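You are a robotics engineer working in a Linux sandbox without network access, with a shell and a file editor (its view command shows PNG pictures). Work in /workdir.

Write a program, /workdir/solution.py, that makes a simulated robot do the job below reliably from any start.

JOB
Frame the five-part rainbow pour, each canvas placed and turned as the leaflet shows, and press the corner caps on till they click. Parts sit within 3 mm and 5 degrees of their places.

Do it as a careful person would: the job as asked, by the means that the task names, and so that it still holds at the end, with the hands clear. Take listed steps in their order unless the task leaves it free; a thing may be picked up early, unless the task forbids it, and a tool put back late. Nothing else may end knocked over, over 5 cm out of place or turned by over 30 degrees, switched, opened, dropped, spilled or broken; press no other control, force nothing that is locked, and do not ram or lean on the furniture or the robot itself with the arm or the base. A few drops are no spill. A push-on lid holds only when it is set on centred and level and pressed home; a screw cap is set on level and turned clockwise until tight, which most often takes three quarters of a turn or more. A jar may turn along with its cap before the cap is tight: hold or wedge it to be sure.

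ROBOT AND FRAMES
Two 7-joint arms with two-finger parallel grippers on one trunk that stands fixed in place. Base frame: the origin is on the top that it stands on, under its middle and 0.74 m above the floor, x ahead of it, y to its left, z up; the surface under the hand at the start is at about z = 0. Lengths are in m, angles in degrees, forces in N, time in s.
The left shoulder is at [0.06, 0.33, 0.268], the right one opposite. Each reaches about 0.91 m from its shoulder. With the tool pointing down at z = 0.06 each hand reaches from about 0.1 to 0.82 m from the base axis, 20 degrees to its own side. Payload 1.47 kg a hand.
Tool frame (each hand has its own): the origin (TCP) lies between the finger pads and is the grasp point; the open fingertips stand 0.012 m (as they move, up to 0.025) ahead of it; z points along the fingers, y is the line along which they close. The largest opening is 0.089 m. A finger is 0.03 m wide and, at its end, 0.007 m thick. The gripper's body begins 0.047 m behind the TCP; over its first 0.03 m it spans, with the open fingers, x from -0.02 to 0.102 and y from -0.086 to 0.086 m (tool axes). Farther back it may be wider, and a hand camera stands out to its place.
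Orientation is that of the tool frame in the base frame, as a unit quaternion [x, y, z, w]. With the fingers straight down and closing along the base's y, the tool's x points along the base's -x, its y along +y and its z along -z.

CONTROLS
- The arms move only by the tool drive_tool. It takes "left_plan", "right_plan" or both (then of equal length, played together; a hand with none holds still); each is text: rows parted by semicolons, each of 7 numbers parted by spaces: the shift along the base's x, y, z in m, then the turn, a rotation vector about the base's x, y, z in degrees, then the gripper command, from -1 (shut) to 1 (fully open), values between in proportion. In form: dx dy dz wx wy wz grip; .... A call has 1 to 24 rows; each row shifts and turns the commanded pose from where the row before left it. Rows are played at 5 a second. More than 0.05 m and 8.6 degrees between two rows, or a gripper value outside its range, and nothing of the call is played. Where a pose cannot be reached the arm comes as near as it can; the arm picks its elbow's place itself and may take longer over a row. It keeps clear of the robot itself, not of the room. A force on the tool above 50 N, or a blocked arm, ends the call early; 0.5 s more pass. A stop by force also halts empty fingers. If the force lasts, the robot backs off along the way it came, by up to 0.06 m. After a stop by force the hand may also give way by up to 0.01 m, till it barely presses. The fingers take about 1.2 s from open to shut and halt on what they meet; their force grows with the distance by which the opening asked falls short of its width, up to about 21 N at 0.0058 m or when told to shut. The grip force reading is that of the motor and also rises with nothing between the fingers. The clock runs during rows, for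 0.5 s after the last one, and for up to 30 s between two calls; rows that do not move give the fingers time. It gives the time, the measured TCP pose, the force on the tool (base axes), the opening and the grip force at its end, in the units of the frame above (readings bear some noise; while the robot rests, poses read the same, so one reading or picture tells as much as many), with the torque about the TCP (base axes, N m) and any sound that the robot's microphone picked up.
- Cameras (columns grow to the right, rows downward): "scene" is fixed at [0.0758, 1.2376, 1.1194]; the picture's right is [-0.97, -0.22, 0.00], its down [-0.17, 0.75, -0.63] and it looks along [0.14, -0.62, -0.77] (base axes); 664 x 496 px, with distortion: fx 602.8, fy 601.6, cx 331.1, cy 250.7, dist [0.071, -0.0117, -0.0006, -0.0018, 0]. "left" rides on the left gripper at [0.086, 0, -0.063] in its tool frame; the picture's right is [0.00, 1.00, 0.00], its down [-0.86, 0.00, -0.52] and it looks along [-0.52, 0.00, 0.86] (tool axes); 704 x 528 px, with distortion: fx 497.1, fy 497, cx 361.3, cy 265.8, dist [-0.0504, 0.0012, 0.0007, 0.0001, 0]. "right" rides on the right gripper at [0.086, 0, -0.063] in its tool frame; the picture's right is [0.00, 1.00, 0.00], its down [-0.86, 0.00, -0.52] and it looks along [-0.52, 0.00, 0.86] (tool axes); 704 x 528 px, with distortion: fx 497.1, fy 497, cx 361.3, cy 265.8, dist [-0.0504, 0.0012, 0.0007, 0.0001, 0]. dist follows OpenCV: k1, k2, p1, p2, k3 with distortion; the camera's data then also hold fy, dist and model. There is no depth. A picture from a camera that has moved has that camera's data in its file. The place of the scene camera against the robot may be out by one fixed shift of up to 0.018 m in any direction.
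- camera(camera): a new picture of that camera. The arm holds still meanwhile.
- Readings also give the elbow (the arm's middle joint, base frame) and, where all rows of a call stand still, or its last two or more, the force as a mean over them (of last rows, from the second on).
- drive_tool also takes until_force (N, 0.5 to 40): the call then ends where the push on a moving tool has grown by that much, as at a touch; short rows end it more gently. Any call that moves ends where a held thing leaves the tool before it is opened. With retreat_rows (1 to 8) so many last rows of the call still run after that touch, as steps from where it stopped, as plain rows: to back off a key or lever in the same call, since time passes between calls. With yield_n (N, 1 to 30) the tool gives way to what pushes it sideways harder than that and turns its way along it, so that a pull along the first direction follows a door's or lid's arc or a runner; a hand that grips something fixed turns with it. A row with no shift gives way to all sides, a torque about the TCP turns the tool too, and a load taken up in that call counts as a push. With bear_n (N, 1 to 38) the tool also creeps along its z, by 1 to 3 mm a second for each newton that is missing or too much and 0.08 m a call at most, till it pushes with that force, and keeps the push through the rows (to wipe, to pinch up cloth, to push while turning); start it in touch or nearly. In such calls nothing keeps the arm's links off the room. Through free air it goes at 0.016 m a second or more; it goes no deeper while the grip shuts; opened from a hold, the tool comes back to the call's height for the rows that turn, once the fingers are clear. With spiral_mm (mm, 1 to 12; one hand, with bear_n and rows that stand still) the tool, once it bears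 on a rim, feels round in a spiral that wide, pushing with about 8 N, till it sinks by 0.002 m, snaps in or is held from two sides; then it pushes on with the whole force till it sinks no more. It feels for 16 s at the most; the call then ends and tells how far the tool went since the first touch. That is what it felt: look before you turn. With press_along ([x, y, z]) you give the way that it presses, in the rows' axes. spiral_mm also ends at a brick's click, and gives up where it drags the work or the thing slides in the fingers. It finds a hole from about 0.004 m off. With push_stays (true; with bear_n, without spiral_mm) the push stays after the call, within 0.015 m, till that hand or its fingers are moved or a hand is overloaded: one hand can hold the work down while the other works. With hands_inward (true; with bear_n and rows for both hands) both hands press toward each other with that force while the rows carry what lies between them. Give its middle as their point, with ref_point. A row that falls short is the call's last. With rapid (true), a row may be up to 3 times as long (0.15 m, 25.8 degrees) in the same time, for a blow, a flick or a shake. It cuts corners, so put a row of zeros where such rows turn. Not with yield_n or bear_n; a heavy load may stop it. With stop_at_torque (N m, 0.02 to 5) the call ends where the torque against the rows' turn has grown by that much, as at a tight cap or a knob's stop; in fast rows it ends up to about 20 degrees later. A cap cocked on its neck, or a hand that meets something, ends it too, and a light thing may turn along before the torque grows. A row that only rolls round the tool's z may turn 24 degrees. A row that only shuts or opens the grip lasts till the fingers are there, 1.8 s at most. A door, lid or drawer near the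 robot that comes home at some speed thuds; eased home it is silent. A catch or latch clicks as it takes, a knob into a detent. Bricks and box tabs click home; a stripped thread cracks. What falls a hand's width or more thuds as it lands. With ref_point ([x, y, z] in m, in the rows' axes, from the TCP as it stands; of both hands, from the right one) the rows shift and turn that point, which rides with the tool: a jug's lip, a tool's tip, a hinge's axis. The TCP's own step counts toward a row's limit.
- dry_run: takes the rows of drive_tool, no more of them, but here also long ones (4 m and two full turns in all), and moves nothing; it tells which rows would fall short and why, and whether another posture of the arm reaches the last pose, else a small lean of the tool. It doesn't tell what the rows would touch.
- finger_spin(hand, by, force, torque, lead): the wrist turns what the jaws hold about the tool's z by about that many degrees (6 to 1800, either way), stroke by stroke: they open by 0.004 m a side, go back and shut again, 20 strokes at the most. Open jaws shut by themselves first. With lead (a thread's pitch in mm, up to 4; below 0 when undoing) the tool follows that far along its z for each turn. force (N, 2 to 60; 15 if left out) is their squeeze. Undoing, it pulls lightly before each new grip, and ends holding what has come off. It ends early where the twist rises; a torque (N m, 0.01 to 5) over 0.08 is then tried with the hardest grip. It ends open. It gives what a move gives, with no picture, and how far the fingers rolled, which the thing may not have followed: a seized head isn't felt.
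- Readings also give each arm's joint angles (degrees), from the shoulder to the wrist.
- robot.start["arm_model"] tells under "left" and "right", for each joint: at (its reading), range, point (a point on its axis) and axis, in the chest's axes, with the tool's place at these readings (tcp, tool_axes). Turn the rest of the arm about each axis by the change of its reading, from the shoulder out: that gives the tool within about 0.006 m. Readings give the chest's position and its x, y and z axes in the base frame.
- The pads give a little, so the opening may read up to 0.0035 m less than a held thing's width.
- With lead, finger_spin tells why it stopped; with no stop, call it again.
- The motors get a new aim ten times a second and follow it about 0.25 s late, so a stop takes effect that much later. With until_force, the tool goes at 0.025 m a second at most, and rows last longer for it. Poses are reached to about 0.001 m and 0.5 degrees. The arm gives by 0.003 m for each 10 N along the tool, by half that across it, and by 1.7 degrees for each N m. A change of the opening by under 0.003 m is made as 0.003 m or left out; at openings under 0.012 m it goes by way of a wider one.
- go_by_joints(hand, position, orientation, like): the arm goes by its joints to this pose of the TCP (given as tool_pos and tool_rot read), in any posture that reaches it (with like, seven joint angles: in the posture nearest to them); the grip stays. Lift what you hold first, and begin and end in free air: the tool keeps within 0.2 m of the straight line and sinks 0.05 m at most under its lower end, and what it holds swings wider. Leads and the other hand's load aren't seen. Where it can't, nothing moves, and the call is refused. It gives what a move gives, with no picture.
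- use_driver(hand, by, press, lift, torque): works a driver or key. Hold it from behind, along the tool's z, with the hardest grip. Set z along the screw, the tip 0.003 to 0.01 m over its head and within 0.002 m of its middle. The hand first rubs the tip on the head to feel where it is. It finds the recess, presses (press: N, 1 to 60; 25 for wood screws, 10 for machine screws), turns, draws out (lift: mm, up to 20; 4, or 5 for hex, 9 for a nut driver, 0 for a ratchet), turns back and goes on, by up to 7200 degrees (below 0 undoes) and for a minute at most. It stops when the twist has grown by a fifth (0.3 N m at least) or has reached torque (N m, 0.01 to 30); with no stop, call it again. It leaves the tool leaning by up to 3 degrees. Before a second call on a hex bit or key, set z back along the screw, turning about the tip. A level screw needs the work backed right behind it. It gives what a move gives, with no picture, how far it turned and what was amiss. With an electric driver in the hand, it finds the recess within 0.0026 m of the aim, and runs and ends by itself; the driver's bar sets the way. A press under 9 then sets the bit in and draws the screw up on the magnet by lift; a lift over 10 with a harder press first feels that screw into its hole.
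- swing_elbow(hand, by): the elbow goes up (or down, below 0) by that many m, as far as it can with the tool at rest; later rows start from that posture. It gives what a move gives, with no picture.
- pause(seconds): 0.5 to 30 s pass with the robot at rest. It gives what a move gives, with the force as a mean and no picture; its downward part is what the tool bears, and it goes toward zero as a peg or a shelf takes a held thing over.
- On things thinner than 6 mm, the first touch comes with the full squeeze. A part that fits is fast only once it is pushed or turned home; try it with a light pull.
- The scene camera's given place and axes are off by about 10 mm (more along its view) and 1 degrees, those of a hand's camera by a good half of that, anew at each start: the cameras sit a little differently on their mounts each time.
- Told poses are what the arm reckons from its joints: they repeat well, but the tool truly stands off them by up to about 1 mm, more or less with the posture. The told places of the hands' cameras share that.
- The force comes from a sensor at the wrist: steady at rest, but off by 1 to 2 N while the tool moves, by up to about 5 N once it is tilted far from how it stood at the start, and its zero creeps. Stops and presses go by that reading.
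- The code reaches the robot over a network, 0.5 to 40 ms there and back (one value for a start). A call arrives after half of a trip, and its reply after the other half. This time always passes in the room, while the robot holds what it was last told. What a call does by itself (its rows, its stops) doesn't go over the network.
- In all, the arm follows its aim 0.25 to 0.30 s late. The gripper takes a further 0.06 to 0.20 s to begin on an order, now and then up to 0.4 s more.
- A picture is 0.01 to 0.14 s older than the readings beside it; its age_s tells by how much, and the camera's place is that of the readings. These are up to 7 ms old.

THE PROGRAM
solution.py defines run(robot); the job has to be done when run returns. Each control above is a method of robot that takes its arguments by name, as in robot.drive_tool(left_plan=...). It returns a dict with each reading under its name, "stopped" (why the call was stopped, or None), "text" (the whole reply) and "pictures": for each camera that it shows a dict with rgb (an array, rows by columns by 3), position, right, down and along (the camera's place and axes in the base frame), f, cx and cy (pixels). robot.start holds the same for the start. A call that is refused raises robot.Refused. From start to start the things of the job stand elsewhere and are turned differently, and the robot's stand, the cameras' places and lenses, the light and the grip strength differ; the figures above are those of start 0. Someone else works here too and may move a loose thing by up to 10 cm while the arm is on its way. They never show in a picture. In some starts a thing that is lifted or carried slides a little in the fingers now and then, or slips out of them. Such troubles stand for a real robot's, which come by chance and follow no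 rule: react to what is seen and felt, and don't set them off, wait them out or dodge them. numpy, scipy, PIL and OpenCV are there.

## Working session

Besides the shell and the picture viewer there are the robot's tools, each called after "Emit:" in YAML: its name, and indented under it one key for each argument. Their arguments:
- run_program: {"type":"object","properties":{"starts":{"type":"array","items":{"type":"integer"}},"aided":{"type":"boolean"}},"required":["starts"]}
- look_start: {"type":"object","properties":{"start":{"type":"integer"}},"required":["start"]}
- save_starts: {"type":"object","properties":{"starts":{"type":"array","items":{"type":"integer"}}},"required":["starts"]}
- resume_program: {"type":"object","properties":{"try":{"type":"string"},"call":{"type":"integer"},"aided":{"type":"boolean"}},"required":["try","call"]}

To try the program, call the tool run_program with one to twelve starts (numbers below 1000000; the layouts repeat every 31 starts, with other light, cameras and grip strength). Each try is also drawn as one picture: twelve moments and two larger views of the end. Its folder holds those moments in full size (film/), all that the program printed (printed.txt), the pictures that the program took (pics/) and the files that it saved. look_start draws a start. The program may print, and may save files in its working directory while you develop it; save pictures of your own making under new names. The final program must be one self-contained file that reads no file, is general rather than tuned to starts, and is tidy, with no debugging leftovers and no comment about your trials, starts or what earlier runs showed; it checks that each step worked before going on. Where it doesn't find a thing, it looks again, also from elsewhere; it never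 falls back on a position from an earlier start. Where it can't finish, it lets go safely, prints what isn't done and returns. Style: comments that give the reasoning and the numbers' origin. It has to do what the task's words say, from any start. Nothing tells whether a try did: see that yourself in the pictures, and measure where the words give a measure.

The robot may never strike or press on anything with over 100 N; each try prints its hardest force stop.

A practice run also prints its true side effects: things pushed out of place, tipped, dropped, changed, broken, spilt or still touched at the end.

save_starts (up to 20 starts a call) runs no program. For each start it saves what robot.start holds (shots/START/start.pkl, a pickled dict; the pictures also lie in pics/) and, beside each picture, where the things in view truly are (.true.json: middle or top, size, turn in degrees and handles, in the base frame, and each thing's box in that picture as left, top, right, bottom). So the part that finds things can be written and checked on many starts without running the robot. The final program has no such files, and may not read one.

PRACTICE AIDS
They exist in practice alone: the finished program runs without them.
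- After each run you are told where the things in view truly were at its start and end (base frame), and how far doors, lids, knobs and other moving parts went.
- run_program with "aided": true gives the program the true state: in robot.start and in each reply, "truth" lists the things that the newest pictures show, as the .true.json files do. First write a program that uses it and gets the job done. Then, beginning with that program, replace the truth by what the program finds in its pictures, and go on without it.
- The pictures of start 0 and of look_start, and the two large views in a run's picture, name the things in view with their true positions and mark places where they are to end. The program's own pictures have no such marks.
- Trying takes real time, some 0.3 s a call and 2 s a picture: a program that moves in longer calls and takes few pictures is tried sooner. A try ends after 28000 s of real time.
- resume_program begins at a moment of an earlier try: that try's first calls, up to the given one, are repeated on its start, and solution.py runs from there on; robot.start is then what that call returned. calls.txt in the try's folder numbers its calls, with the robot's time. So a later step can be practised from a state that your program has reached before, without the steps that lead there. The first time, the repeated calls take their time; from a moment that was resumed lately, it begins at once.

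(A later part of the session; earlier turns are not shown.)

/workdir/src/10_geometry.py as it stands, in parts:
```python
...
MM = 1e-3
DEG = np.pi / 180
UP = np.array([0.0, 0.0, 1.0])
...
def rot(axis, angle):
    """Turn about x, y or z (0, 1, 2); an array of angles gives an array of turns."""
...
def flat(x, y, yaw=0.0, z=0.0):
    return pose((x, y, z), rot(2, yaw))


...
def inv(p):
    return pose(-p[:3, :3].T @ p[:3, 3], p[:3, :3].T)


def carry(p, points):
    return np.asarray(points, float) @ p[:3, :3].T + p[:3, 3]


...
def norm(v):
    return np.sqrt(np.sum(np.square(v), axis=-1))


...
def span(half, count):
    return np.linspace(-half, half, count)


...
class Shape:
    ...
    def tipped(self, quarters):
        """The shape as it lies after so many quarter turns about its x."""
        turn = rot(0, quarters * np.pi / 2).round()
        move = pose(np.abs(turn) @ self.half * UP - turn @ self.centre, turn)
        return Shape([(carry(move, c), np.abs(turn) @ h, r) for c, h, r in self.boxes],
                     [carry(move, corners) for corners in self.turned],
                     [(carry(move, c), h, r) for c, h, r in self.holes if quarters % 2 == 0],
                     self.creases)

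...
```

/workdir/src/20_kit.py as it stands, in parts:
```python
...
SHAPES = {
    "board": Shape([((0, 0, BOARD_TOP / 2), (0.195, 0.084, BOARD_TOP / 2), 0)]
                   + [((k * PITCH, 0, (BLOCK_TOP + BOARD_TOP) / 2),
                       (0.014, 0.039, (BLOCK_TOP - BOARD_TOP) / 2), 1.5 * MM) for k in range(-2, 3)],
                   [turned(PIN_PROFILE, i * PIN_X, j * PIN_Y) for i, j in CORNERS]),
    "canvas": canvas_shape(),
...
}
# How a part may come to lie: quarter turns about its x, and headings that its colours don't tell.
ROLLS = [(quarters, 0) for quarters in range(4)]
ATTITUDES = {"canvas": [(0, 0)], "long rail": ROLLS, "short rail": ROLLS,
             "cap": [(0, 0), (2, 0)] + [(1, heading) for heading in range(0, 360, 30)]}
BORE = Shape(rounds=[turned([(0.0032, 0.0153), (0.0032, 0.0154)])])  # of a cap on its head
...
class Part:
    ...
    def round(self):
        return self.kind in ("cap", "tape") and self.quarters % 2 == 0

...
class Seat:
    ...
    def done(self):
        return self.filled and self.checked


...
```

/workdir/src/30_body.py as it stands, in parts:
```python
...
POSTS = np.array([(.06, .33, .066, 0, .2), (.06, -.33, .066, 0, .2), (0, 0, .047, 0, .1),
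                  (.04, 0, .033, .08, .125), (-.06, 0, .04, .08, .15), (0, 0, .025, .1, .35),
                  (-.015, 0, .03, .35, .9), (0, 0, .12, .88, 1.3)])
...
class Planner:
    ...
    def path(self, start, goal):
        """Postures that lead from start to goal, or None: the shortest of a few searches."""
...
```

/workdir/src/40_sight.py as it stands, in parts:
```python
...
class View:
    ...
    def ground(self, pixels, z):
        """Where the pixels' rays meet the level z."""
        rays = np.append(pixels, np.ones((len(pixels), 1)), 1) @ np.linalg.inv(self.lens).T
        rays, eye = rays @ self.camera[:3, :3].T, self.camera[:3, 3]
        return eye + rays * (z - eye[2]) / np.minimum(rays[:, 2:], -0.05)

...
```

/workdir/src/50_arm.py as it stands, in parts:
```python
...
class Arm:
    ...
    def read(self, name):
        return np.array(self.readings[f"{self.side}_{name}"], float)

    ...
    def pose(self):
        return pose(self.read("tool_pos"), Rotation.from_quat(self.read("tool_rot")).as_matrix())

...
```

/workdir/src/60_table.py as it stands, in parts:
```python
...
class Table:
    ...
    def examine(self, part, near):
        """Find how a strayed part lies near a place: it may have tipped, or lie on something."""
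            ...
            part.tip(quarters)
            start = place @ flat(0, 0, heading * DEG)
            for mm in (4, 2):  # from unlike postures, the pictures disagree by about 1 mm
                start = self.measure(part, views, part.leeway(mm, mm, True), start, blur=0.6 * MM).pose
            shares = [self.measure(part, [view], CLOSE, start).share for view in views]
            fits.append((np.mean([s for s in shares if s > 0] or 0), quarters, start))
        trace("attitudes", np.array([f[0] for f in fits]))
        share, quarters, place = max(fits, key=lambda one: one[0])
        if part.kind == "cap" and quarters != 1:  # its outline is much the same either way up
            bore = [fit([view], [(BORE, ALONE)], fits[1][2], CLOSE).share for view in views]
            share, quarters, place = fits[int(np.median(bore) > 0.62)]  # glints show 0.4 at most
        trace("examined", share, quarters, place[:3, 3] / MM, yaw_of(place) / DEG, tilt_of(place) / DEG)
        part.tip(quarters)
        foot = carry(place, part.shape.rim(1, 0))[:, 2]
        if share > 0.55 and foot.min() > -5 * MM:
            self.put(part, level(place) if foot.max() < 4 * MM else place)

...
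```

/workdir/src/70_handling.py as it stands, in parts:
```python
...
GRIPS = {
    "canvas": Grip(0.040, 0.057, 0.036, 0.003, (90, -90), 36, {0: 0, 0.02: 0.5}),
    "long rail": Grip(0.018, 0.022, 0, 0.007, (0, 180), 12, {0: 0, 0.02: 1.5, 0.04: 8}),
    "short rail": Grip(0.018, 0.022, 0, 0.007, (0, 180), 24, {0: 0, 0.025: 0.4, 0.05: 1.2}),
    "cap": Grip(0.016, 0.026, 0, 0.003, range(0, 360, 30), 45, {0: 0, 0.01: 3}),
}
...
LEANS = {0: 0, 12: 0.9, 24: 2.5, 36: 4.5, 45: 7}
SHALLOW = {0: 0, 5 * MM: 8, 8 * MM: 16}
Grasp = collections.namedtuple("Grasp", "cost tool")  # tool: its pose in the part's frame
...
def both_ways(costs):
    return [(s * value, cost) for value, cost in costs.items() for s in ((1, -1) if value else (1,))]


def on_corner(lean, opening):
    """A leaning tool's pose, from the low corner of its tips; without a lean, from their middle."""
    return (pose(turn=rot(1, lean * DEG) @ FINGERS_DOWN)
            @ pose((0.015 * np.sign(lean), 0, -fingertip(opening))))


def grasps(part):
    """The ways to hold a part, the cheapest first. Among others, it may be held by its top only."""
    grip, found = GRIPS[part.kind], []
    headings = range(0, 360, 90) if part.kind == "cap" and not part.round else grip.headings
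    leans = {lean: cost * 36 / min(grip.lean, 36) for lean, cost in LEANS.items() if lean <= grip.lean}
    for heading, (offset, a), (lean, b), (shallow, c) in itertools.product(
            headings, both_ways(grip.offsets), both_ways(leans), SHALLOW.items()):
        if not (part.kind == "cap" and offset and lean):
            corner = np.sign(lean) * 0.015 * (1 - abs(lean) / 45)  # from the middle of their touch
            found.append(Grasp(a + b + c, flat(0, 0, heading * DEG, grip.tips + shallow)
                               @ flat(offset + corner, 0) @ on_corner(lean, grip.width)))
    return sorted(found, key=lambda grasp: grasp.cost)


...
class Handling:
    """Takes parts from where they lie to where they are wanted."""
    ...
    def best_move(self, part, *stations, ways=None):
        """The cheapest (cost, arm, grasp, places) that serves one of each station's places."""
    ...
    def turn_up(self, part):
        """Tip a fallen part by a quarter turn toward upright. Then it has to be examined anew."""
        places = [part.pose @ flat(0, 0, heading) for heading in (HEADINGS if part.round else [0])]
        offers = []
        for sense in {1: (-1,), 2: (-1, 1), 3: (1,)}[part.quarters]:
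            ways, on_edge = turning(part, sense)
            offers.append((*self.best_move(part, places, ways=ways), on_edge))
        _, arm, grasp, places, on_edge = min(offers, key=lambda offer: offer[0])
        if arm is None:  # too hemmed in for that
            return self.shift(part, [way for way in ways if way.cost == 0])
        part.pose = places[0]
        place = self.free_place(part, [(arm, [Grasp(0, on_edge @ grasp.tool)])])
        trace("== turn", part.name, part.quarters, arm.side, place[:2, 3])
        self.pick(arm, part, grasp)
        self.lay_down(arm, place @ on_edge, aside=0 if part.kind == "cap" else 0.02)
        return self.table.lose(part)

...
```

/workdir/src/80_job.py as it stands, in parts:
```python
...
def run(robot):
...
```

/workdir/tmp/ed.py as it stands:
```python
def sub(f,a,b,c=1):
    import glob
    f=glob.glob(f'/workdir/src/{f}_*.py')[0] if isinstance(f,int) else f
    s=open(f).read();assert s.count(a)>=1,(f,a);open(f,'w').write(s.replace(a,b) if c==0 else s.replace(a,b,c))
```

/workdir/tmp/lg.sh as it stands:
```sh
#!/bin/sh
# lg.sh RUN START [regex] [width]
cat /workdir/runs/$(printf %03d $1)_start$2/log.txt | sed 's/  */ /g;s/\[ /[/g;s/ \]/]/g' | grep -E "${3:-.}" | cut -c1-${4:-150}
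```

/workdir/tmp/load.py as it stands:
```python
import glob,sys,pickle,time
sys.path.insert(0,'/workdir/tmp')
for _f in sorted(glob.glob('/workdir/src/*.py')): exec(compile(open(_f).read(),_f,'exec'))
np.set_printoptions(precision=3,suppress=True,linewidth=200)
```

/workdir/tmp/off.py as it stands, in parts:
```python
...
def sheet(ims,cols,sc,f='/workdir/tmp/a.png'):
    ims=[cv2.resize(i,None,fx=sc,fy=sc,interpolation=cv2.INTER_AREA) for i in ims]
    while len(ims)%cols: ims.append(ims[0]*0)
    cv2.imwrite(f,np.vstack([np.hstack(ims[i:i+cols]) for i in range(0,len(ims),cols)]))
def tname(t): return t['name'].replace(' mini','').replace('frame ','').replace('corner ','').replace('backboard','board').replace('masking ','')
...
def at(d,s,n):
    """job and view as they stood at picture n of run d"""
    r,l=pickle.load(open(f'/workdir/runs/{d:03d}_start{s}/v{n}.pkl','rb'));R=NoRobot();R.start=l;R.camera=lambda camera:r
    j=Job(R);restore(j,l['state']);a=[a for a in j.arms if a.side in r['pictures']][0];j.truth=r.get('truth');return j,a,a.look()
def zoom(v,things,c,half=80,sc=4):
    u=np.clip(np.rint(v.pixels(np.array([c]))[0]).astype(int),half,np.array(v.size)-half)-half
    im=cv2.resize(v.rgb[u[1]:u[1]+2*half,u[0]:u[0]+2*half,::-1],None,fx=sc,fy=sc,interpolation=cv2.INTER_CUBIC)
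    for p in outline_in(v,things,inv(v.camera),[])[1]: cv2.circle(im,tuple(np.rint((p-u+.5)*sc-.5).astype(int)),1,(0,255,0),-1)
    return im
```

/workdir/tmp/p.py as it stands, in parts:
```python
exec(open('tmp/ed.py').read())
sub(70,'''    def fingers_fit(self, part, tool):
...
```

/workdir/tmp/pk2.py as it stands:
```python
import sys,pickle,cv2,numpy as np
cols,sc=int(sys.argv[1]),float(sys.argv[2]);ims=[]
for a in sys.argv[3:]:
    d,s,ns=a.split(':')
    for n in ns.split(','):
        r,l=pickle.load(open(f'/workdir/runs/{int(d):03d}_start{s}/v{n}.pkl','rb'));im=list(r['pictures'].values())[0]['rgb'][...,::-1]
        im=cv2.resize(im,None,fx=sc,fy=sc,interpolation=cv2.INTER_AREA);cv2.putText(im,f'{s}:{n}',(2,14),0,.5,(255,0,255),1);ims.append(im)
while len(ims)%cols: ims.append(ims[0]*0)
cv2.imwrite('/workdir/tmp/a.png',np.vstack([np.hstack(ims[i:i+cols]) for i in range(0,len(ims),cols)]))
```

```bash
cd /workdir
python3 - <<'E'
import sys;sys.path.insert(0,'/workdir/tmp');exec(open('/workdir/tmp/off.py').read())
ims=[]
for n in (87,88,89,108,109,110,112,113):
    j,a,v=at(37,17,n);t=[t for t in j.truth if 'cap' in t['name'] and t['centre'][2]<.02 and abs(t['centre'][0]-.39)<.02]
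    if t: c=t[0]['centre'];print(n,c,t[0]['tilt'],t[0]['yaw'],carry(inv(j.table.board.pose),c)/MM)
    ims.append(zoom(v,[(SHAPES['cap'],flat(*c[:2]))],c,45,4))
sheet(ims,4,1)
E
```

```text
87 [0.385, -0.09, 0.009] 135 61.0 [-81.8   92.65   8.57]
88 [0.385, -0.09, 0.009] 135 61.0 [-81.8   92.65   8.57]
89 [0.385, -0.09, 0.009] 135 61.0 [-81.8   92.65   8.57]
108 [0.385, -0.09, 0.009] 135 61.0 [-81.8   92.65   8.57]
109 [0.385, -0.09, 0.009] 135 61.0 [-81.8   92.65   8.57]
110 [0.385, -0.09, 0.009] 135 61.0 [-81.8   92.65   8.57]
112 [0.385, -0.09, 0.009] 135 62.0 [-81.8   92.65   8.57]
113 [0.385, -0.09, 0.009] 135 62.0 [-81.8   92.65   8.57]
```

View /workdir/tmp/a.png

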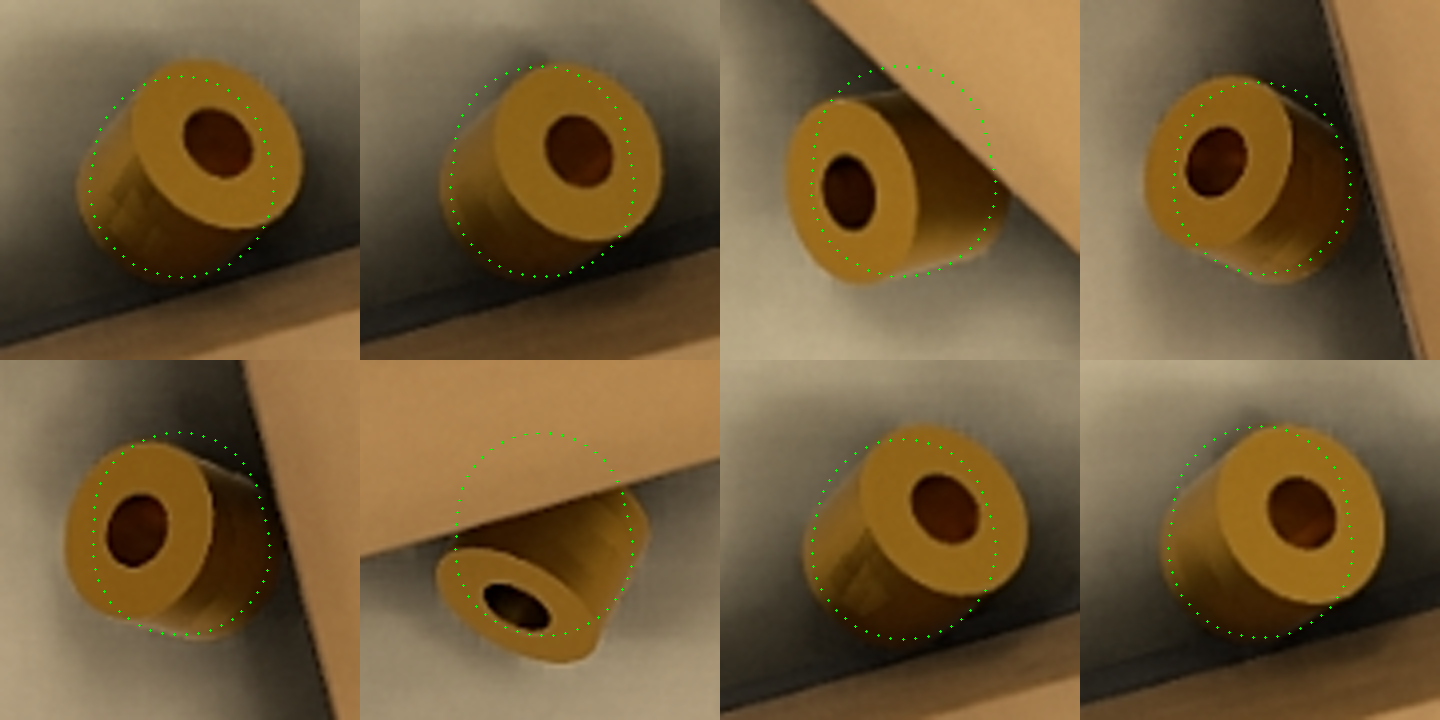

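```bash
cd /workdir && cat src/40_sight.py
```

```text
# ---------------------------------------------------------------- seeing
# A thing is first found by its colours, to a few mm, and then measured by its outline.

# Colour classes, as bits. Hue and strength are the angle and length of (log R/G, log G/B) less
# the table's own, which takes out the light and the camera's cast. NEW marks a colour that is
# looked for where no known thing accounts for it.
PLAIN, DARK, WOOD, RED, YELLOW, GREEN, BLUE, PURPLE, HIDDEN, NEW = (1 << k for k in range(10))
ANY = HIDDEN - 1
PAINTS = dict(zip(COLOURS, (RED, YELLOW, GREEN, BLUE, PURPLE)))
HUES = {WOOD: (56, 14, 0.2, 0.85), RED: (-10, 26, 0.5, 9), YELLOW: (82, 17, 0.45, 9),
        GREEN: (138, 30, 0.45, 9), BLUE: (234, 24, 0.5, 9), PURPLE: (294, 24, 0.55, 9)}
BALL = unit(np.array([d for d in itertools.product((-1, 0, 1), repeat=3) if any(d)]))


class View:
    """One picture of a hand's camera, undistorted, and the tool's pose when it was taken."""

    def __init__(self, picture, arm):
        self.arm = arm
        # The camera's axes are told with more digits than the tool's, the tool's place steadier.
        axes = Rotation.from_matrix(np.array([picture[k] for k in ("right", "down", "along")]).T)
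        self.tool = pose(arm.pose[:3, 3], axes.as_matrix() @ MOUNT[:3, :3].T)
        self.lens = np.array([[picture["f"], 0, picture["cx"]], [0, picture["fy"], picture["cy"]],
                              [0, 0, 1]])
        self.size = picture["rgb"].shape[1::-1]
        maps = cv2.initUndistortRectifyMap(self.lens, np.array(picture["dist"], float), None,
                                           self.lens, self.size, cv2.CV_32FC1)
        self.rgb = cv2.remap(np.ascontiguousarray(picture["rgb"]), *maps, cv2.INTER_CUBIC)
        self.framed = ~self.cover([carry(self.tool, piece) for piece in fingers(arm.width).pieces],
                                  5 if arm.calibrated else 35)
        self.framed[:3] = self.framed[-3:] = self.framed[:, :3] = self.framed[:, -3:] = False
        self.balls = np.vstack([arm.balls()[:-9], arm.other.balls()])  # less the camera's own hand
        self.radii = 1.25 * np.append(RADII[:-9], RADII)

    def shown(self):
        """Mask of the pixels in which no part of the robot stands."""
        ring = rot(2, np.arange(12) * 30 * DEG)[:, :, 0]
        solids = [c + r * BALL for c, r in zip(self.balls, self.radii)]
        solids += [np.vstack([(x, y, z) + (r + 0.008) * ring for z in ends])
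                   for x, y, r, *ends in POSTS]
        return self.framed & ~self.cover(solids, 3)

    def sees(self, points):
        """Whether points lie in the picture, with neither robot nor leaflet in front of them."""
        eye = self.camera[:3, 3]
        rays, balls = points - eye, self.balls - eye
        nearest = np.clip(rays @ balls.T / norm(rays)[:, None] ** 2, 0, 1)[..., None] * rays[:, None]
        return (self.lookup(self.framed, self.pixels(points))
                & (norm(nearest - balls) > self.radii).all(1)
                & (self.arm.room.gaps(np.linspace(points, eye, 12)[1:], False).min(0) > 0.002))

    @property
    def camera(self):
        return self.tool @ self.arm.mount

    def project(self, points):
        """Pixels of points in the camera's frame; what is behind it lands far outside."""
        flat_points = points[..., :2] / np.maximum(points[..., 2:], 0.005)
        return flat_points * self.lens.diagonal()[:2] + self.lens[:2, 2]

    def pixels(self, points):
        return self.project(carry(inv(self.camera), points))

    def ground(self, pixels, z):
        """Where the pixels' rays meet the level z."""
        rays = np.append(pixels, np.ones((len(pixels), 1)), 1) @ np.linalg.inv(self.lens).T
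        rays, eye = rays @ self.camera[:3, :3].T, self.camera[:3, 3]
        return eye + rays * (z - eye[2]) / np.minimum(rays[:, 2:], -0.05)

    def lookup(self, image, pixels):
        at = np.clip(np.rint(pixels), 0, np.array(self.size) - 1).astype(int)
        return image[at[..., 1], at[..., 0]]

    def cover(self, solids, margin):
        """Mask of the pixels that convex solids, each given by its corners, stand in."""
        mask, camera = np.zeros(self.size[::-1], np.uint8), inv(self.camera)
        for corners in solids:
            seen = carry(camera, corners)
            if seen[:, 2].max() > 0.02:
                pixels = np.clip(self.project(seen), -20000, 20000).astype(np.int32)
                cv2.fillConvexPoly(mask, cv2.convexHull(pixels), 1)
        return cv2.dilate(mask, np.ones((2 * margin + 1,) * 2, np.uint8)) > 0

    def classes(self):
        """Each pixel's colour classes."""
        log = np.log(cv2.GaussianBlur(self.rgb.astype(np.float32), (0, 0), 1) + 4)
        tint, light = log[..., :2] - log[..., 1:], log.max(2)
        rows, columns = np.nonzero((self.shown if self.shown.mean() > 0.05 else self.framed)[::4, ::4])
        some = 4 * np.stack([columns, rows], 1)
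        ahead = norm(self.ground(some, 0) - (0.3, 0, 0))
        some = some[ahead <= np.percentile(ahead, 70)]  # leaves out most of floor and wall
        some = some[self.lookup(light, some) >= np.percentile(self.lookup(light, some), 45)]
        tint = tint - np.median(self.lookup(tint, some), 0)
        light = light - np.median(self.lookup(light, some))
        hue, strength = np.arctan2(tint[..., 1], tint[..., 0]) / DEG, norm(tint)
        out = np.where((light < -0.6) & (strength < 0.4), DARK, 0)
        for bit, (middle, width, weakest, strongest) in HUES.items():
            out[(np.abs(wrap(hue - middle, 360)) < width) & (strength > weakest)
                & (strength < strongest)] |= bit
        out[out == DARK | WOOD] = WOOD
        return np.where(self.shown, np.maximum(out, PLAIN), HIDDEN).astype(np.uint16)

    def edges(self, pixels, normals, reach):
        """The four clearest edges along each normal: how far off each is, and how clear (0 to 1)."""
        image = cv2.GaussianBlur(self.rgb.astype(np.float32), (0, 0), 0.6)
        steps = np.arange(-reach - 1.5, reach + 1.6, 0.5)
        line = pixels[:, None] + steps[:, None] * normals[:, None]
        aside = normals[:, None, ::-1] * (1, -1)
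        profile = sum(cv2.remap(image, (line + k * aside).astype(np.float32), None, cv2.INTER_CUBIC)
                      for k in (-1.5, 0, 1.5)) / 3
        slope = norm(profile[:, 2:] - profile[:, :-2])
        before, here, after = slope[:, :-2], slope[:, 1:-1], slope[:, 2:]
        peak = (here > before) & (here >= after) & self.lookup(self.framed, line[:, 2:-2])
        place = steps[2:-2] + 0.25 * (before - after) / np.minimum(before - 2 * here + after, -1e-6)
        height = np.maximum(here - 2.5, 0) * peak  # the grain makes slopes of up to 2.5 levels
        best = np.argsort(-height, 1)[:, :4]
        height = np.take_along_axis(height, best, 1)
        return np.take_along_axis(place * peak, best, 1), height / (height + 6)


Fit = collections.namedtuple("Fit", "pose share mount")
SHARP = 0.7  # pixels by which a found edge may miss the true one


def outline_in(view, things, seen, hiders):
    """Outline points of a group of (shape, pose), whose frame the camera sees at `seen`."""
    eye, found = inv(seen)[:3, 3], []
    for shape, place in things:
        far = max(norm(carry(place, shape.centre) - eye) - norm(shape.half), abs(eye[2]), 0.06)
        points, outward = shape.outline(carry(inv(place), eye), min(0.012 * far, 0.004))
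        found.append((carry(place, points), outward @ place[:3, :3].T))
    points, outward = (np.concatenate(column) for column in zip(*found))
    keep = view.sees(carry(view.camera @ seen, points))
    points, outward = points[keep], outward[keep]
    for group, grow in ((things, -0.3 * MM), (hiders, 1.5 * MM)):
        for shape, place in group:
            keep = ~shape.hides(carry(inv(place), eye), carry(inv(place), points), grow)
            points, outward = points[keep], outward[keep]
    pixels = view.project(carry(seen, points))
    out, along = (view.project(carry(seen, points + 1e-4 * d)) - pixels
                  for d in (outward, unit(np.cross(outward, points - eye))))
    normals = unit(along[:, ::-1] * (1, -1))
    return points, pixels, normals * np.sign(np.sum(normals * out, 1))[:, None], outward


def settle(slopes, places, clear, offset, tries):
    """The step, in units of the spread, that puts most outline points on edges, and which ones.

    Several random first guesses are each drawn to their nearest edges by least squares with an
    ever narrower kernel, and the best end is taken: shadows and neighbours make false edges.
    """
    count = slopes.shape[1]
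    steps = np.random.default_rng(0).normal(size=(tries, count)) * (np.arange(tries) > 0)[:, None]
    widest = max(0.25 * norm(slopes).max(), 2) if tries > 1 else 1.5
    for width in np.geomspace(widest, SHARP, 9):
        miss = places - (steps @ slopes.T)[..., None]
        pull = clear / (1 + (miss / width) ** 2) ** 2
        nearest = pull.argmax(2)[..., None]
        miss, pull = (np.take_along_axis(v, nearest, 2)[..., 0] for v in (miss, pull))
        weight = pull / (2 * width) ** 2  # neighbouring points err alike, so each counts less
        normal = (slopes.T * weight[:, None]) @ slopes + np.eye(count)
        wanted = (weight * miss) @ slopes - steps - offset
        steps = steps + np.linalg.solve(normal, wanted[..., None])[..., 0]
    best = np.argmax(pull.sum(1) - 0.5 * np.sum((steps + offset) ** 2, 1))
    return steps[best], pull[best] > 0.08


def fit(views, things, start, leeway, hiders=(), mount_leeway=spread(), blur=0.15 * MM):
    """Measure the pose of a rigid group of (shape, pose), and if asked the camera's mount too.

    hiders are other (shape, pose) in the base frame; blur is by how much the group's pieces or the
    views may disagree. The result's share is the part of the outline that lies on edges, for the
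    worse of its two directions: a rail's long sides alone would fit anywhere along it.
    """
    scale = np.append(leeway, mount_leeway)
    free = np.diag(scale)[scale > 0]
    x = np.zeros(len(free))

    def seen(view, at):
        v = at @ free
        return inv(view.camera @ nudge(v[6:])) @ start @ nudge(v[:6])

    for tries in (48, 1, 1):
        found = []
        local = [(shape, inv(start @ nudge(x @ free)) @ place) for shape, place in hiders]
        for view in views:
            points, pixels, normals, outward = outline_in(view, things, seen(view, x), local)
            if len(points) >= 8:
                slopes = np.stack([np.sum((view.project(carry(seen(view, x + 0.01 * d), points))
                                           - pixels) * normals, 1) / 0.01 for d in np.eye(len(x))], 1)
                depth = np.median(carry(seen(view, x), points)[:, 2])
                coarse = max(1, blur * view.lens[0, 0] / depth / SHARP)
                reach = max(4 * coarse, min(2.5 * norm(slopes).max(), 70) * (tries > 1))
                places, clear = view.edges(pixels, normals, reach)
                found.append((slopes / coarse, places / coarse, clear, outward))
        if not found:
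            return Fit(start, 0.0, np.eye(4))
        *columns, outward = (np.concatenate(column) for column in zip(*found))
        step, on_edge = settle(*columns, x, tries)
        x = x + step
    facing = unit(outward[:, :2]) ** 2
    share = min((on_edge @ facing + on_edge.mean()) / (facing.sum(0) + 1))
    return Fit(start @ nudge(x @ free), share, nudge((x @ free)[6:]))


def colours(part):
    """The colours that a part may show. In the shade, brass and yellow paint look like wood."""
    own = YELLOW if part.kind == "board" else pattern(part)[0][0]
    return own | WOOD if own == YELLOW else own


def pattern(part):
    """What a part looks like: groups of (classes, points). The first is its own colour."""
    other = ANY & ~WOOD
    if part.kind == "canvas":
        paint, across = PAINTS[part.colour], span(0.021, 7)
        return [(paint, grid(across, span(0.014, 5) - 0.006, 0.016)),
                (DARK | paint, grid(across, (-0.048, -0.044), 0.016)),
                (PLAIN, grid(across, (0.041, 0.046), 0.016)),
                (ANY & ~paint, grid((-0.035, 0.035), span(0.02, 5), 0.008)),
                (ANY & ~DARK & ~paint, grid(across, (-0.056, -0.061), 0.008))]
    if part.kind == "board":
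        blocks = np.arange(-2, 3) * PITCH
        return [(DARK, np.vstack([grid(span(0.17, 12), (-0.078, -0.056, 0.056, 0.078), BOARD_TOP),
                                  grid((-0.19, -0.168, 0.168, 0.19), span(0.05, 5), BOARD_TOP)])),
                (ANY & ~DARK, grid(span(0.18, 12), (-0.095, 0.095), 0.005)),
                *((ANY & ~DARK | HIDDEN, grid(x, span(0.07, 7), 0.005)) for x in (-0.206, 0.206)),
                *((DARK | HIDDEN, grid(x, span(0.05, 5), BOARD_TOP)) for x in (-0.172, 0.172)),
                (DARK, grid(blocks[1:] - PITCH / 2, span(0.03, 5), BOARD_TOP)),
                (ANY & ~DARK, grid(np.add.outer(blocks, (-0.009, 0.009)).ravel(), span(0.025, 3),
                                   BLOCK_TOP))]
    if part.kind in ("cap", "tape"):
        ring = rot(2, np.arange(16) * 22.5 * DEG)[:, :, 0]
        bit, inner, outer = (YELLOW, 0.005, 0.018) if part.kind == "cap" else (BLUE, 0.051, 0.072)
        return [(bit, inner * ring + 1.6 * part.shape.centre),
                (ANY & ~bit, outer * ring + part.shape.centre)]
    end = part.shape.half[0]
    return [(WOOD, grid(span(end - 0.02, 24), (-0.006, 0.006), 0.012)),
            (other, grid(span(end - 0.02, 12), (-0.02, 0.02), 0.01))] + [
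        group for s in (-1, 1) for group in (
            (WOOD, grid(s * (end - np.array([0.005, 0.012, 0.02])), (-0.006, 0.006), 0.01)),
            (other, grid(s * (end + np.array([0.008, 0.014])), span(0.005, 3), 0.01)))]


def leaflet_pattern():
    """The two rows of five colours in the leaflet's large drawings (mm on its face)."""
    groups = []
    for k, colour in enumerate(COLOURS):
        for x, z in ((78 + 24 * k, 52), (-68 + 21.5 * k, 64.5 - 3.1 * k)):
            x, z, _ = MM * grid(x + span(5, 3), z + span(3, 3), 0).T
            groups.append((PAINTS[colour], np.stack([x, z * np.tan(LEAFLET_LEAN) - LEAFLET[1], z], 1)))
    return groups


def patches(view, classes, bits, least, z=0.012):
    """Connected patches of a colour, each as points on the level z and its area (m2)."""
    mask = cv2.morphologyEx((classes & bits > 0).astype(np.uint8), cv2.MORPH_OPEN, np.ones((3, 3)))
    count, names, stats, _ = cv2.connectedComponentsWithStats(mask)
    found = []
    for k in range(1, count):
        if stats[k, cv2.CC_STAT_AREA] >= 20:
            points = view.ground(np.argwhere(names == k)[:, ::-1], z)
            depth = carry(inv(view.camera), points)[:, 2]
            area = np.sum(depth ** 3) / view.lens[0, 0] ** 2 / (view.camera[2, 3] - z)
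            if area > least and depth.min() < 1.0:
                found.append((points, area))
    return found


def match(pictures, groups, guesses, lifted=False):
    """The pose near the guesses at which a pattern fits best, and each group's share.

    pictures are (view, classes), guesses (x, y, z, roll, pitch, yaw). The best dozen are jolted
    at random, less and less; only a lifted thing may leave the table.
    """
    points = np.concatenate([p for _, p in groups])
    wanted = np.concatenate([np.full(len(p), bits) for bits, p in groups])
    member = np.concatenate([np.tile(row / len(p), (len(p), 1))
                             for row, (_, p) in zip(np.eye(len(groups)), groups)])
    size, draw = np.abs(points[:, :2]).max(0), np.random.default_rng(0)
    scale = (max(1, 12 * size[0]), 1, lifted, *(lifted * (size[::-1] > 0.03) / size[::-1] / 2),
             1 / size.max())
    for step in [*np.repeat((0.016, 0.008, 0.005, 0.003, 0.002), 1 + 3 * lifted), 0.0]:
        turns = rot(2, guesses[:, 5]) @ rot(1, guesses[:, 4]) @ rot(0, guesses[:, 3])
        placed = points @ np.swapaxes(turns, 1, 2) + guesses[:, None, :3]
        shares = np.mean([view.lookup(classes, view.pixels(placed)) & wanted > 0
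                          for view, classes in pictures], 0) @ member
        order = np.argsort(0.3 * norm(guesses[:, 3:5]) - shares.sum(1) - shares[:, 0])[:12]
        place, share = pose(guesses[order[0], :3], turns[order[0]]), shares[order[0]]
        jolts = draw.normal(size=(12, 24, 6)) * draw.random((12, 24, 1)) * step * scale
        jolts[..., :3] = jolts[..., :3] @ rot(2, -guesses[order, 5])
        guesses = np.vstack([guesses[order], (guesses[order, None] + jolts).reshape(-1, 6)])
    return place, share


def guesses_in(points):
    """First guesses for a part in a patch: along the lines between random pairs of its points."""
    a, b = points[np.random.default_rng(0).integers(len(points), size=(2, min(len(points), 1200)))]
    return np.column_stack([(a + b)[:, :2] / 2, 0 * a, np.arctan2(*(a - b).T[1::-1])])


def spot_leaflet(view):
    """The leaflet's pose, or None. First guesses: a red and a blue patch 3 canvases apart."""
    groups, guesses = leaflet_pattern(), []
    reds, blues = ([p.mean(0) for p, area in patches(view, view.classes, bit, 4e-5, 0.052)
                    if area < 1.2e-3] for bit in (RED, BLUE))
    for red, blue in itertools.product(reds, blues):
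        if abs(norm(blue - red) - 0.072) < 0.012:
            yaw = np.arctan2(*(blue - red)[1::-1])
            guesses.append((*(red - rot(2, yaw) @ groups[0][1].mean(0))[:2], 0, 0, 0, yaw))
    if guesses:
        place, share = match([(view, view.classes)], groups, np.repeat(guesses, 12, 0))
        if np.sum(share > 0.6) >= 8:
            return place
    return None


# Least area (m2) of a part's own colour: about half of what it shows from straight above.
LEAST_AREA = {"board": 0.004, "canvas": 0.0009, "long rail": 0.003, "short rail": 0.0014,
              "cap": 0.0001, "tape": 0.002}


def spot(view, classes, part, groups):
    """Poses at which the picture shows a part, and the middles of its colour's other patches."""
    found, unexplained = [], []
    for points, area in patches(view, classes, groups[0][0], LEAST_AREA[part.kind] / 3):
        if part.kind == "cap" and area > 8 * LEAST_AREA["cap"]:
            continue
        if area > LEAST_AREA[part.kind]:
            place, share = match([(view, classes)], groups, guesses_in(points))
            if share.min() > 0.45 and share.mean() > 0.8:
                found.append(place)
                continue
        unexplained.append(np.median(points, 0))
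    return found, unexplained
```

```bash
cd /workdir && python3 - <<'E'
exec(open('tmp/ed.py').read())
sub(10,'''        turn = rot(0, quarters * np.pi / 2).round()
        move = pose(np.abs(turn) @ self.half * UP - turn @ self.centre, turn)
''','''        turn = rot(0, quarters * np.pi / 2).round(9)
        depth = ((self.centre - np.concatenate(self.pieces)) @ turn[2]).max()
        move = pose(depth * UP - turn @ self.centre, turn)
''')
sub(20,'''# How a part may come to lie: quarter turns about its x, and headings that its colours don't tell.
''','''# How a part may come to lie: quarter turns about its x, and headings that its colours don't tell.
# A cap also rests aslant, on the shoulder of its dome.
''')
sub(20,'''[(0, 0), (2, 0)] + [(1, heading) for heading in range(0, 360, 30)]}''','''[(0, 0), (2, 0), *itertools.product((1, 1.5), range(0, 360, 30))]}''')
sub(60,'''part.kind == "cap" and quarters != 1:  # its outline is much the same either way up''','''part.kind == "cap" and quarters % 2 == 0:  # its outline is much the same either way up''')
sub(70,'''{1: (-1,), 2: (-1, 1), 3: (1,)}[part.quarters]''','''{2: (-1, 1), 3: (1,)}.get(part.quarters, (-1,))''')
sub(70,'''range(0, 360, 30), 45, {0: 0, 0.01: 3}),''','''range(0, 360, 30), 45, {0: 0}),''')
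sub(70,'''    """The ways to hold a part, the cheapest first. Among others, it may be held by its top only."""
    grip, found = GRIPS[part.kind], []
    headings = range(0, 360, 90) if part.kind == "cap" and not part.round else grip.headings
    leans = {lean: cost * 36 / min(grip.lean, 36) for lean, cost in LEANS.items() if lean <= grip.lean}
    for heading, (offset, a), (lean, b), (shallow, c) in itertools.product(
            headings, both_ways(grip.offsets), both_ways(leans), SHALLOW.items()):
        if not (part.kind == "cap" and offset and lean):
            corner = np.sign(lean) * 0.015 * (1 - abs(lean) / 45)  # from the middle of their touch
            found.append(Grasp(a + b + c, flat(0, 0, heading * DEG, grip.tips + shallow)
                               @ flat(offset + corner, 0) @ on_corner(lean, grip.width)))
    return sorted(found, key=lambda grasp: grasp.cost)
''','''    """The ways to hold a part, the cheapest first."""
    grip, found = GRIPS[part.kind], []
    headings = range(0, 360, 90) if part.kind == "cap" and not part.round else grip.headings
    leans = {lean: cost * 36 / min(grip.lean, 36) for lean, cost in LEANS.items() if lean <= grip.lean}
    ways = list(itertools.product(headings, both_ways(grip.offsets), both_ways(leans)))
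    if part.kind == "cap":  # one that lies against something is taken with the pads' edges
        ways += [(heading, (offset, 3 if part.round or heading in headings else 7), (0, 0))
                 for heading in range(0, 360, 10) for offset in span(0.011, 2)]
    for (heading, (offset, a), (lean, b)), (shallow, c) in itertools.product(ways, SHALLOW.items()):
        corner = np.sign(lean) * 0.015 * (1 - abs(lean) / 45)  # from the middle of their touch
        found.append(Grasp(a + b + c, flat(0, 0, heading * DEG, grip.tips + shallow)
                           @ flat(offset + corner, 0) @ on_corner(lean, grip.width)))
    return sorted(found, key=lambda grasp: grasp.cost)
''')
E
cat > tmp/ex.py <<'E'
# ex.py run start lastview name : examine offline with the three views up to lastview
import sys;sys.path.insert(0,'/workdir/tmp');exec(open('/workdir/tmp/off.py').read())
def ex(d,s,n,name):
    vs=[at(d,s,k)[2] for k in (n-2,n-1,n)];j,a,v=at(d,s,n);T=j.table;T.look_round=lambda *a:vs
    part=[p for p in T.parts if p.name==name and p.pose is None][0]
    tr=[t for t in j.truth if tname(t)==name];aim=v.ground(np.array([[352.,200]]),0)[0];t=min(tr,key=lambda t:norm(aim-t['centre']));print('TRUE',t['centre'],t['yaw'],t['tilt'])
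    T.examine(part,np.array(t['centre']));return j,part,vs
if __name__=='__main__':
  for n in sys.argv[3].split(','):
    j,part,vs=ex(int(sys.argv[1]),int(sys.argv[2]),int(n),sys.argv[4])
    if part.pose is not None: t=time.time();m=j.hands.best_move(part,[part.pose]);print('grasp',m[0],m[2] and m[2].cost,'%.1fs'%(time.time()-t))
E
python3 tmp/ex.py 37 17 89,110,114,118,126,134 cap | grep -v "attit\|match" | cut -c1-110;  tmp/lg.sh 37 25 . 130 | sed -n '/== blue/,$p' | grep -v alone | head -24
```

```text
TRUE [0.385, -0.09, 0.009] 61.0 135
   v-1 examined 0.99 1.50 [384.72 -89.92  -0.13] -91.65 1.98
grasp 7.116359144770749 7 0.7s
TRUE [0.385, -0.09, 0.009] 61.0 135
   v-1 examined 0.99 1.50 [384.73 -89.25   0.6 ] -92.73 3.47
grasp 7.1147390845821885 7 0.7s
TRUE [0.385, -0.09, 0.009] 62.0 135
   v-1 examined 0.96 1.50 [384.89 -90.39  -0.05] -96.13 0.52
grasp 7.1177821758314614 7 0.7s
TRUE [0.392, -0.084, 0.008] 109.0 86
   v-1 examined 0.74 1 [391.39 -84.25  -0.32] -79.69 6.69
grasp 7.1145139527693475 7 0.6s
TRUE [0.392, -0.077, 0.008] -79.0 88
   v-1 examined 0.73 1 [390.88 -77.24   0.24] -76.40 4.69
grasp 3.0968400855721634 3 0.2s
TRUE [0.25, 0.042, 0.008] -65.0 0
   v-1 examined 0.86 0 [249.98  41.77  -0.14] -131.29 0.79
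grasp 0.02928659013229654 0.0 0.0s
 v40 == blue canvas left 0.49 0.00
 v42 hold 0.15 [0.22 -0.04 0.06 0. -0. -0.]
 v42 slid 0.23 [-1.6 -0.16 6.83 0. 0.85 -0.01]
Setback: the blue canvas does not lie in the fingers as it should
 v42 advance call 143 t 213.20
 v46 match blue canvas [254.37 142.42 6.84] 3.88 [0.99 0.99 0.98 0.21 0.93 1.]
 v46 attitudes [0.11]
 v46 examined 0.11 0 [256.42 140. 8.26] -6.57 3.40
 REFUSED go_by_joints [0.16 0.42 0.43] [-35. -84. 6. 139. -8. 96. 25.] from [41.2, -43.8, -1.3, 165.3, 6.5, 53.5, -53.4] it found 
 v66 match blue canvas [261.7 138.52 -0.6] 1.86 [0.97 0.97 1. 1. 1. 0.14]
 v66 attitudes [0.28]
 v66 examined 0.28 0 [257.9 133.34 2.65] -89.90 4.91
 v75 match blue canvas [252.74 144.42 8.34] 0.47 [1. 1. 1. 0.29 0.87 1.]
 v75 attitudes [0.08]
 v75 examined 0.08 0 [253.06 141.52 10.84] -0.48 0.40
Setback: a blue canvas is not to be found
 v93 advance call 282 t 432.40
 v97 match blue canvas [253.8 141.73 7.33] 1.62 [0.99 0.99 1. 0.24 0.87 1.]
 v97 attitudes [0.2]
 v97 examined 0.20 0 [254.14 141.03 6.77] -0.13 6.10
 v116 match blue canvas [261.71 140.41 -0.31] 1.33 [0.99 0.99 1. 1. 1. 0.14]
 v116 attitudes [0.4]
 v116 examined 0.40 0 [258.79 135.1 6.99] -88.71 7.85
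 REFUSED go_by_joints [-0.09 0.39 0.65] [97. -82. 9. 97. 22. 103. -53.] from [87.1, -30.5, 21.7, 84.3, -162.5, -94.8, 102.7] it fo
```

```bash
cd /workdir && python3 tmp/pk2.py 3 0.55 37:25:41,42,43,44,45,46; grep -A12 "^134 " runs/037_start25/moves.txt | cut -c1-110; python3 - <<'E'
import sys;sys.path.insert(0,'/workdir/tmp');exec(open('/workdir/tmp/off.py').read())
for n in (41,42,43,44):
    j,a,v=at(37,25,n);print(n,[(t['centre'],t['yaw'],t['tilt']) for t in j.truth if 'blue' in t['name'] or 'board' in t['name']])
E
```

```text
134 202.8 drive l [0.0635, 0.572, 0.0264] w 0.0572 g 0.2 F [0.0, -0.2, -0.1]  
135 204.8 drive l [0.0634, 0.5726, 0.0274] w 0.0409 g 15.2 F [-0.1, -2.0, 4.2]  
136 206.1 drive l [0.0631, 0.5711, 0.0914] w 0.0409 g 15.0 F [-0.3, 0.0, -0.5]  
137 207.5 go_by l [0.2013, 0.5372, 0.0944] w 0.0409 g 14.3 F [-0.3, -0.2, -0.4]  
138 208.9 go_by l [0.3006, 0.4274, 0.0979] w 0.0409 g 15.0 F [-0.1, 0.0, -0.5]  
139 210.0 go_by l [0.3225, 0.354, 0.0994] w 0.0409 g 14.8 F [-0.4, 0.1, -0.2]  
140 211.0 go_by l [0.3225, 0.2756, 0.101] w 0.0409 g 15.0 F [-0.4, 0.1, -0.4]  
141 212.1 go_by l [0.3003, 0.1989, 0.1023] w 0.0409 g 14.9 F [0.0, 0.1, -0.2]  
142 213.2 go_by l [0.2546, 0.1315, 0.103] w 0.0409 g 0.3 F [-0.2, 0.0, -0.1]  
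144 214.7 drive l [0.2547, 0.1318, 0.1029] w 0.0507 g 0.0 F [-0.3, 0.0, -0.1]  
145 217.2 go_by l [0.2598, 0.2228, 0.4322] w 0.0507 g 0.1 F [-0.4, 0.4, -0.2]  
146 218.5 drive l [0.2599, 0.2227, 0.4322] w 0.0887 g 0.0 F [-0.4, 0.4, -0.2]  
148 220.6 go_by l [0.2846, 0.1937, 0.1483] w 0.0887 g 0.0 F [-0.2, 0.3, -0.2]  
41 [([0.255, 0.2, 0.02], -90.0, 0), ([0.064, 0.571, 0.008], 163.0, 0)]
42 [([0.255, 0.2, 0.02], -90.0, 0), ([0.255, 0.137, 0.024], -90.0, 13)]
43 [([0.255, 0.2, 0.02], -90.0, 0), ([0.255, 0.136, 0.024], -90.0, 12)]
44 [([0.255, 0.2, 0.02], -90.0, 0), ([0.255, 0.136, 0.024], -90.0, 12)]
```

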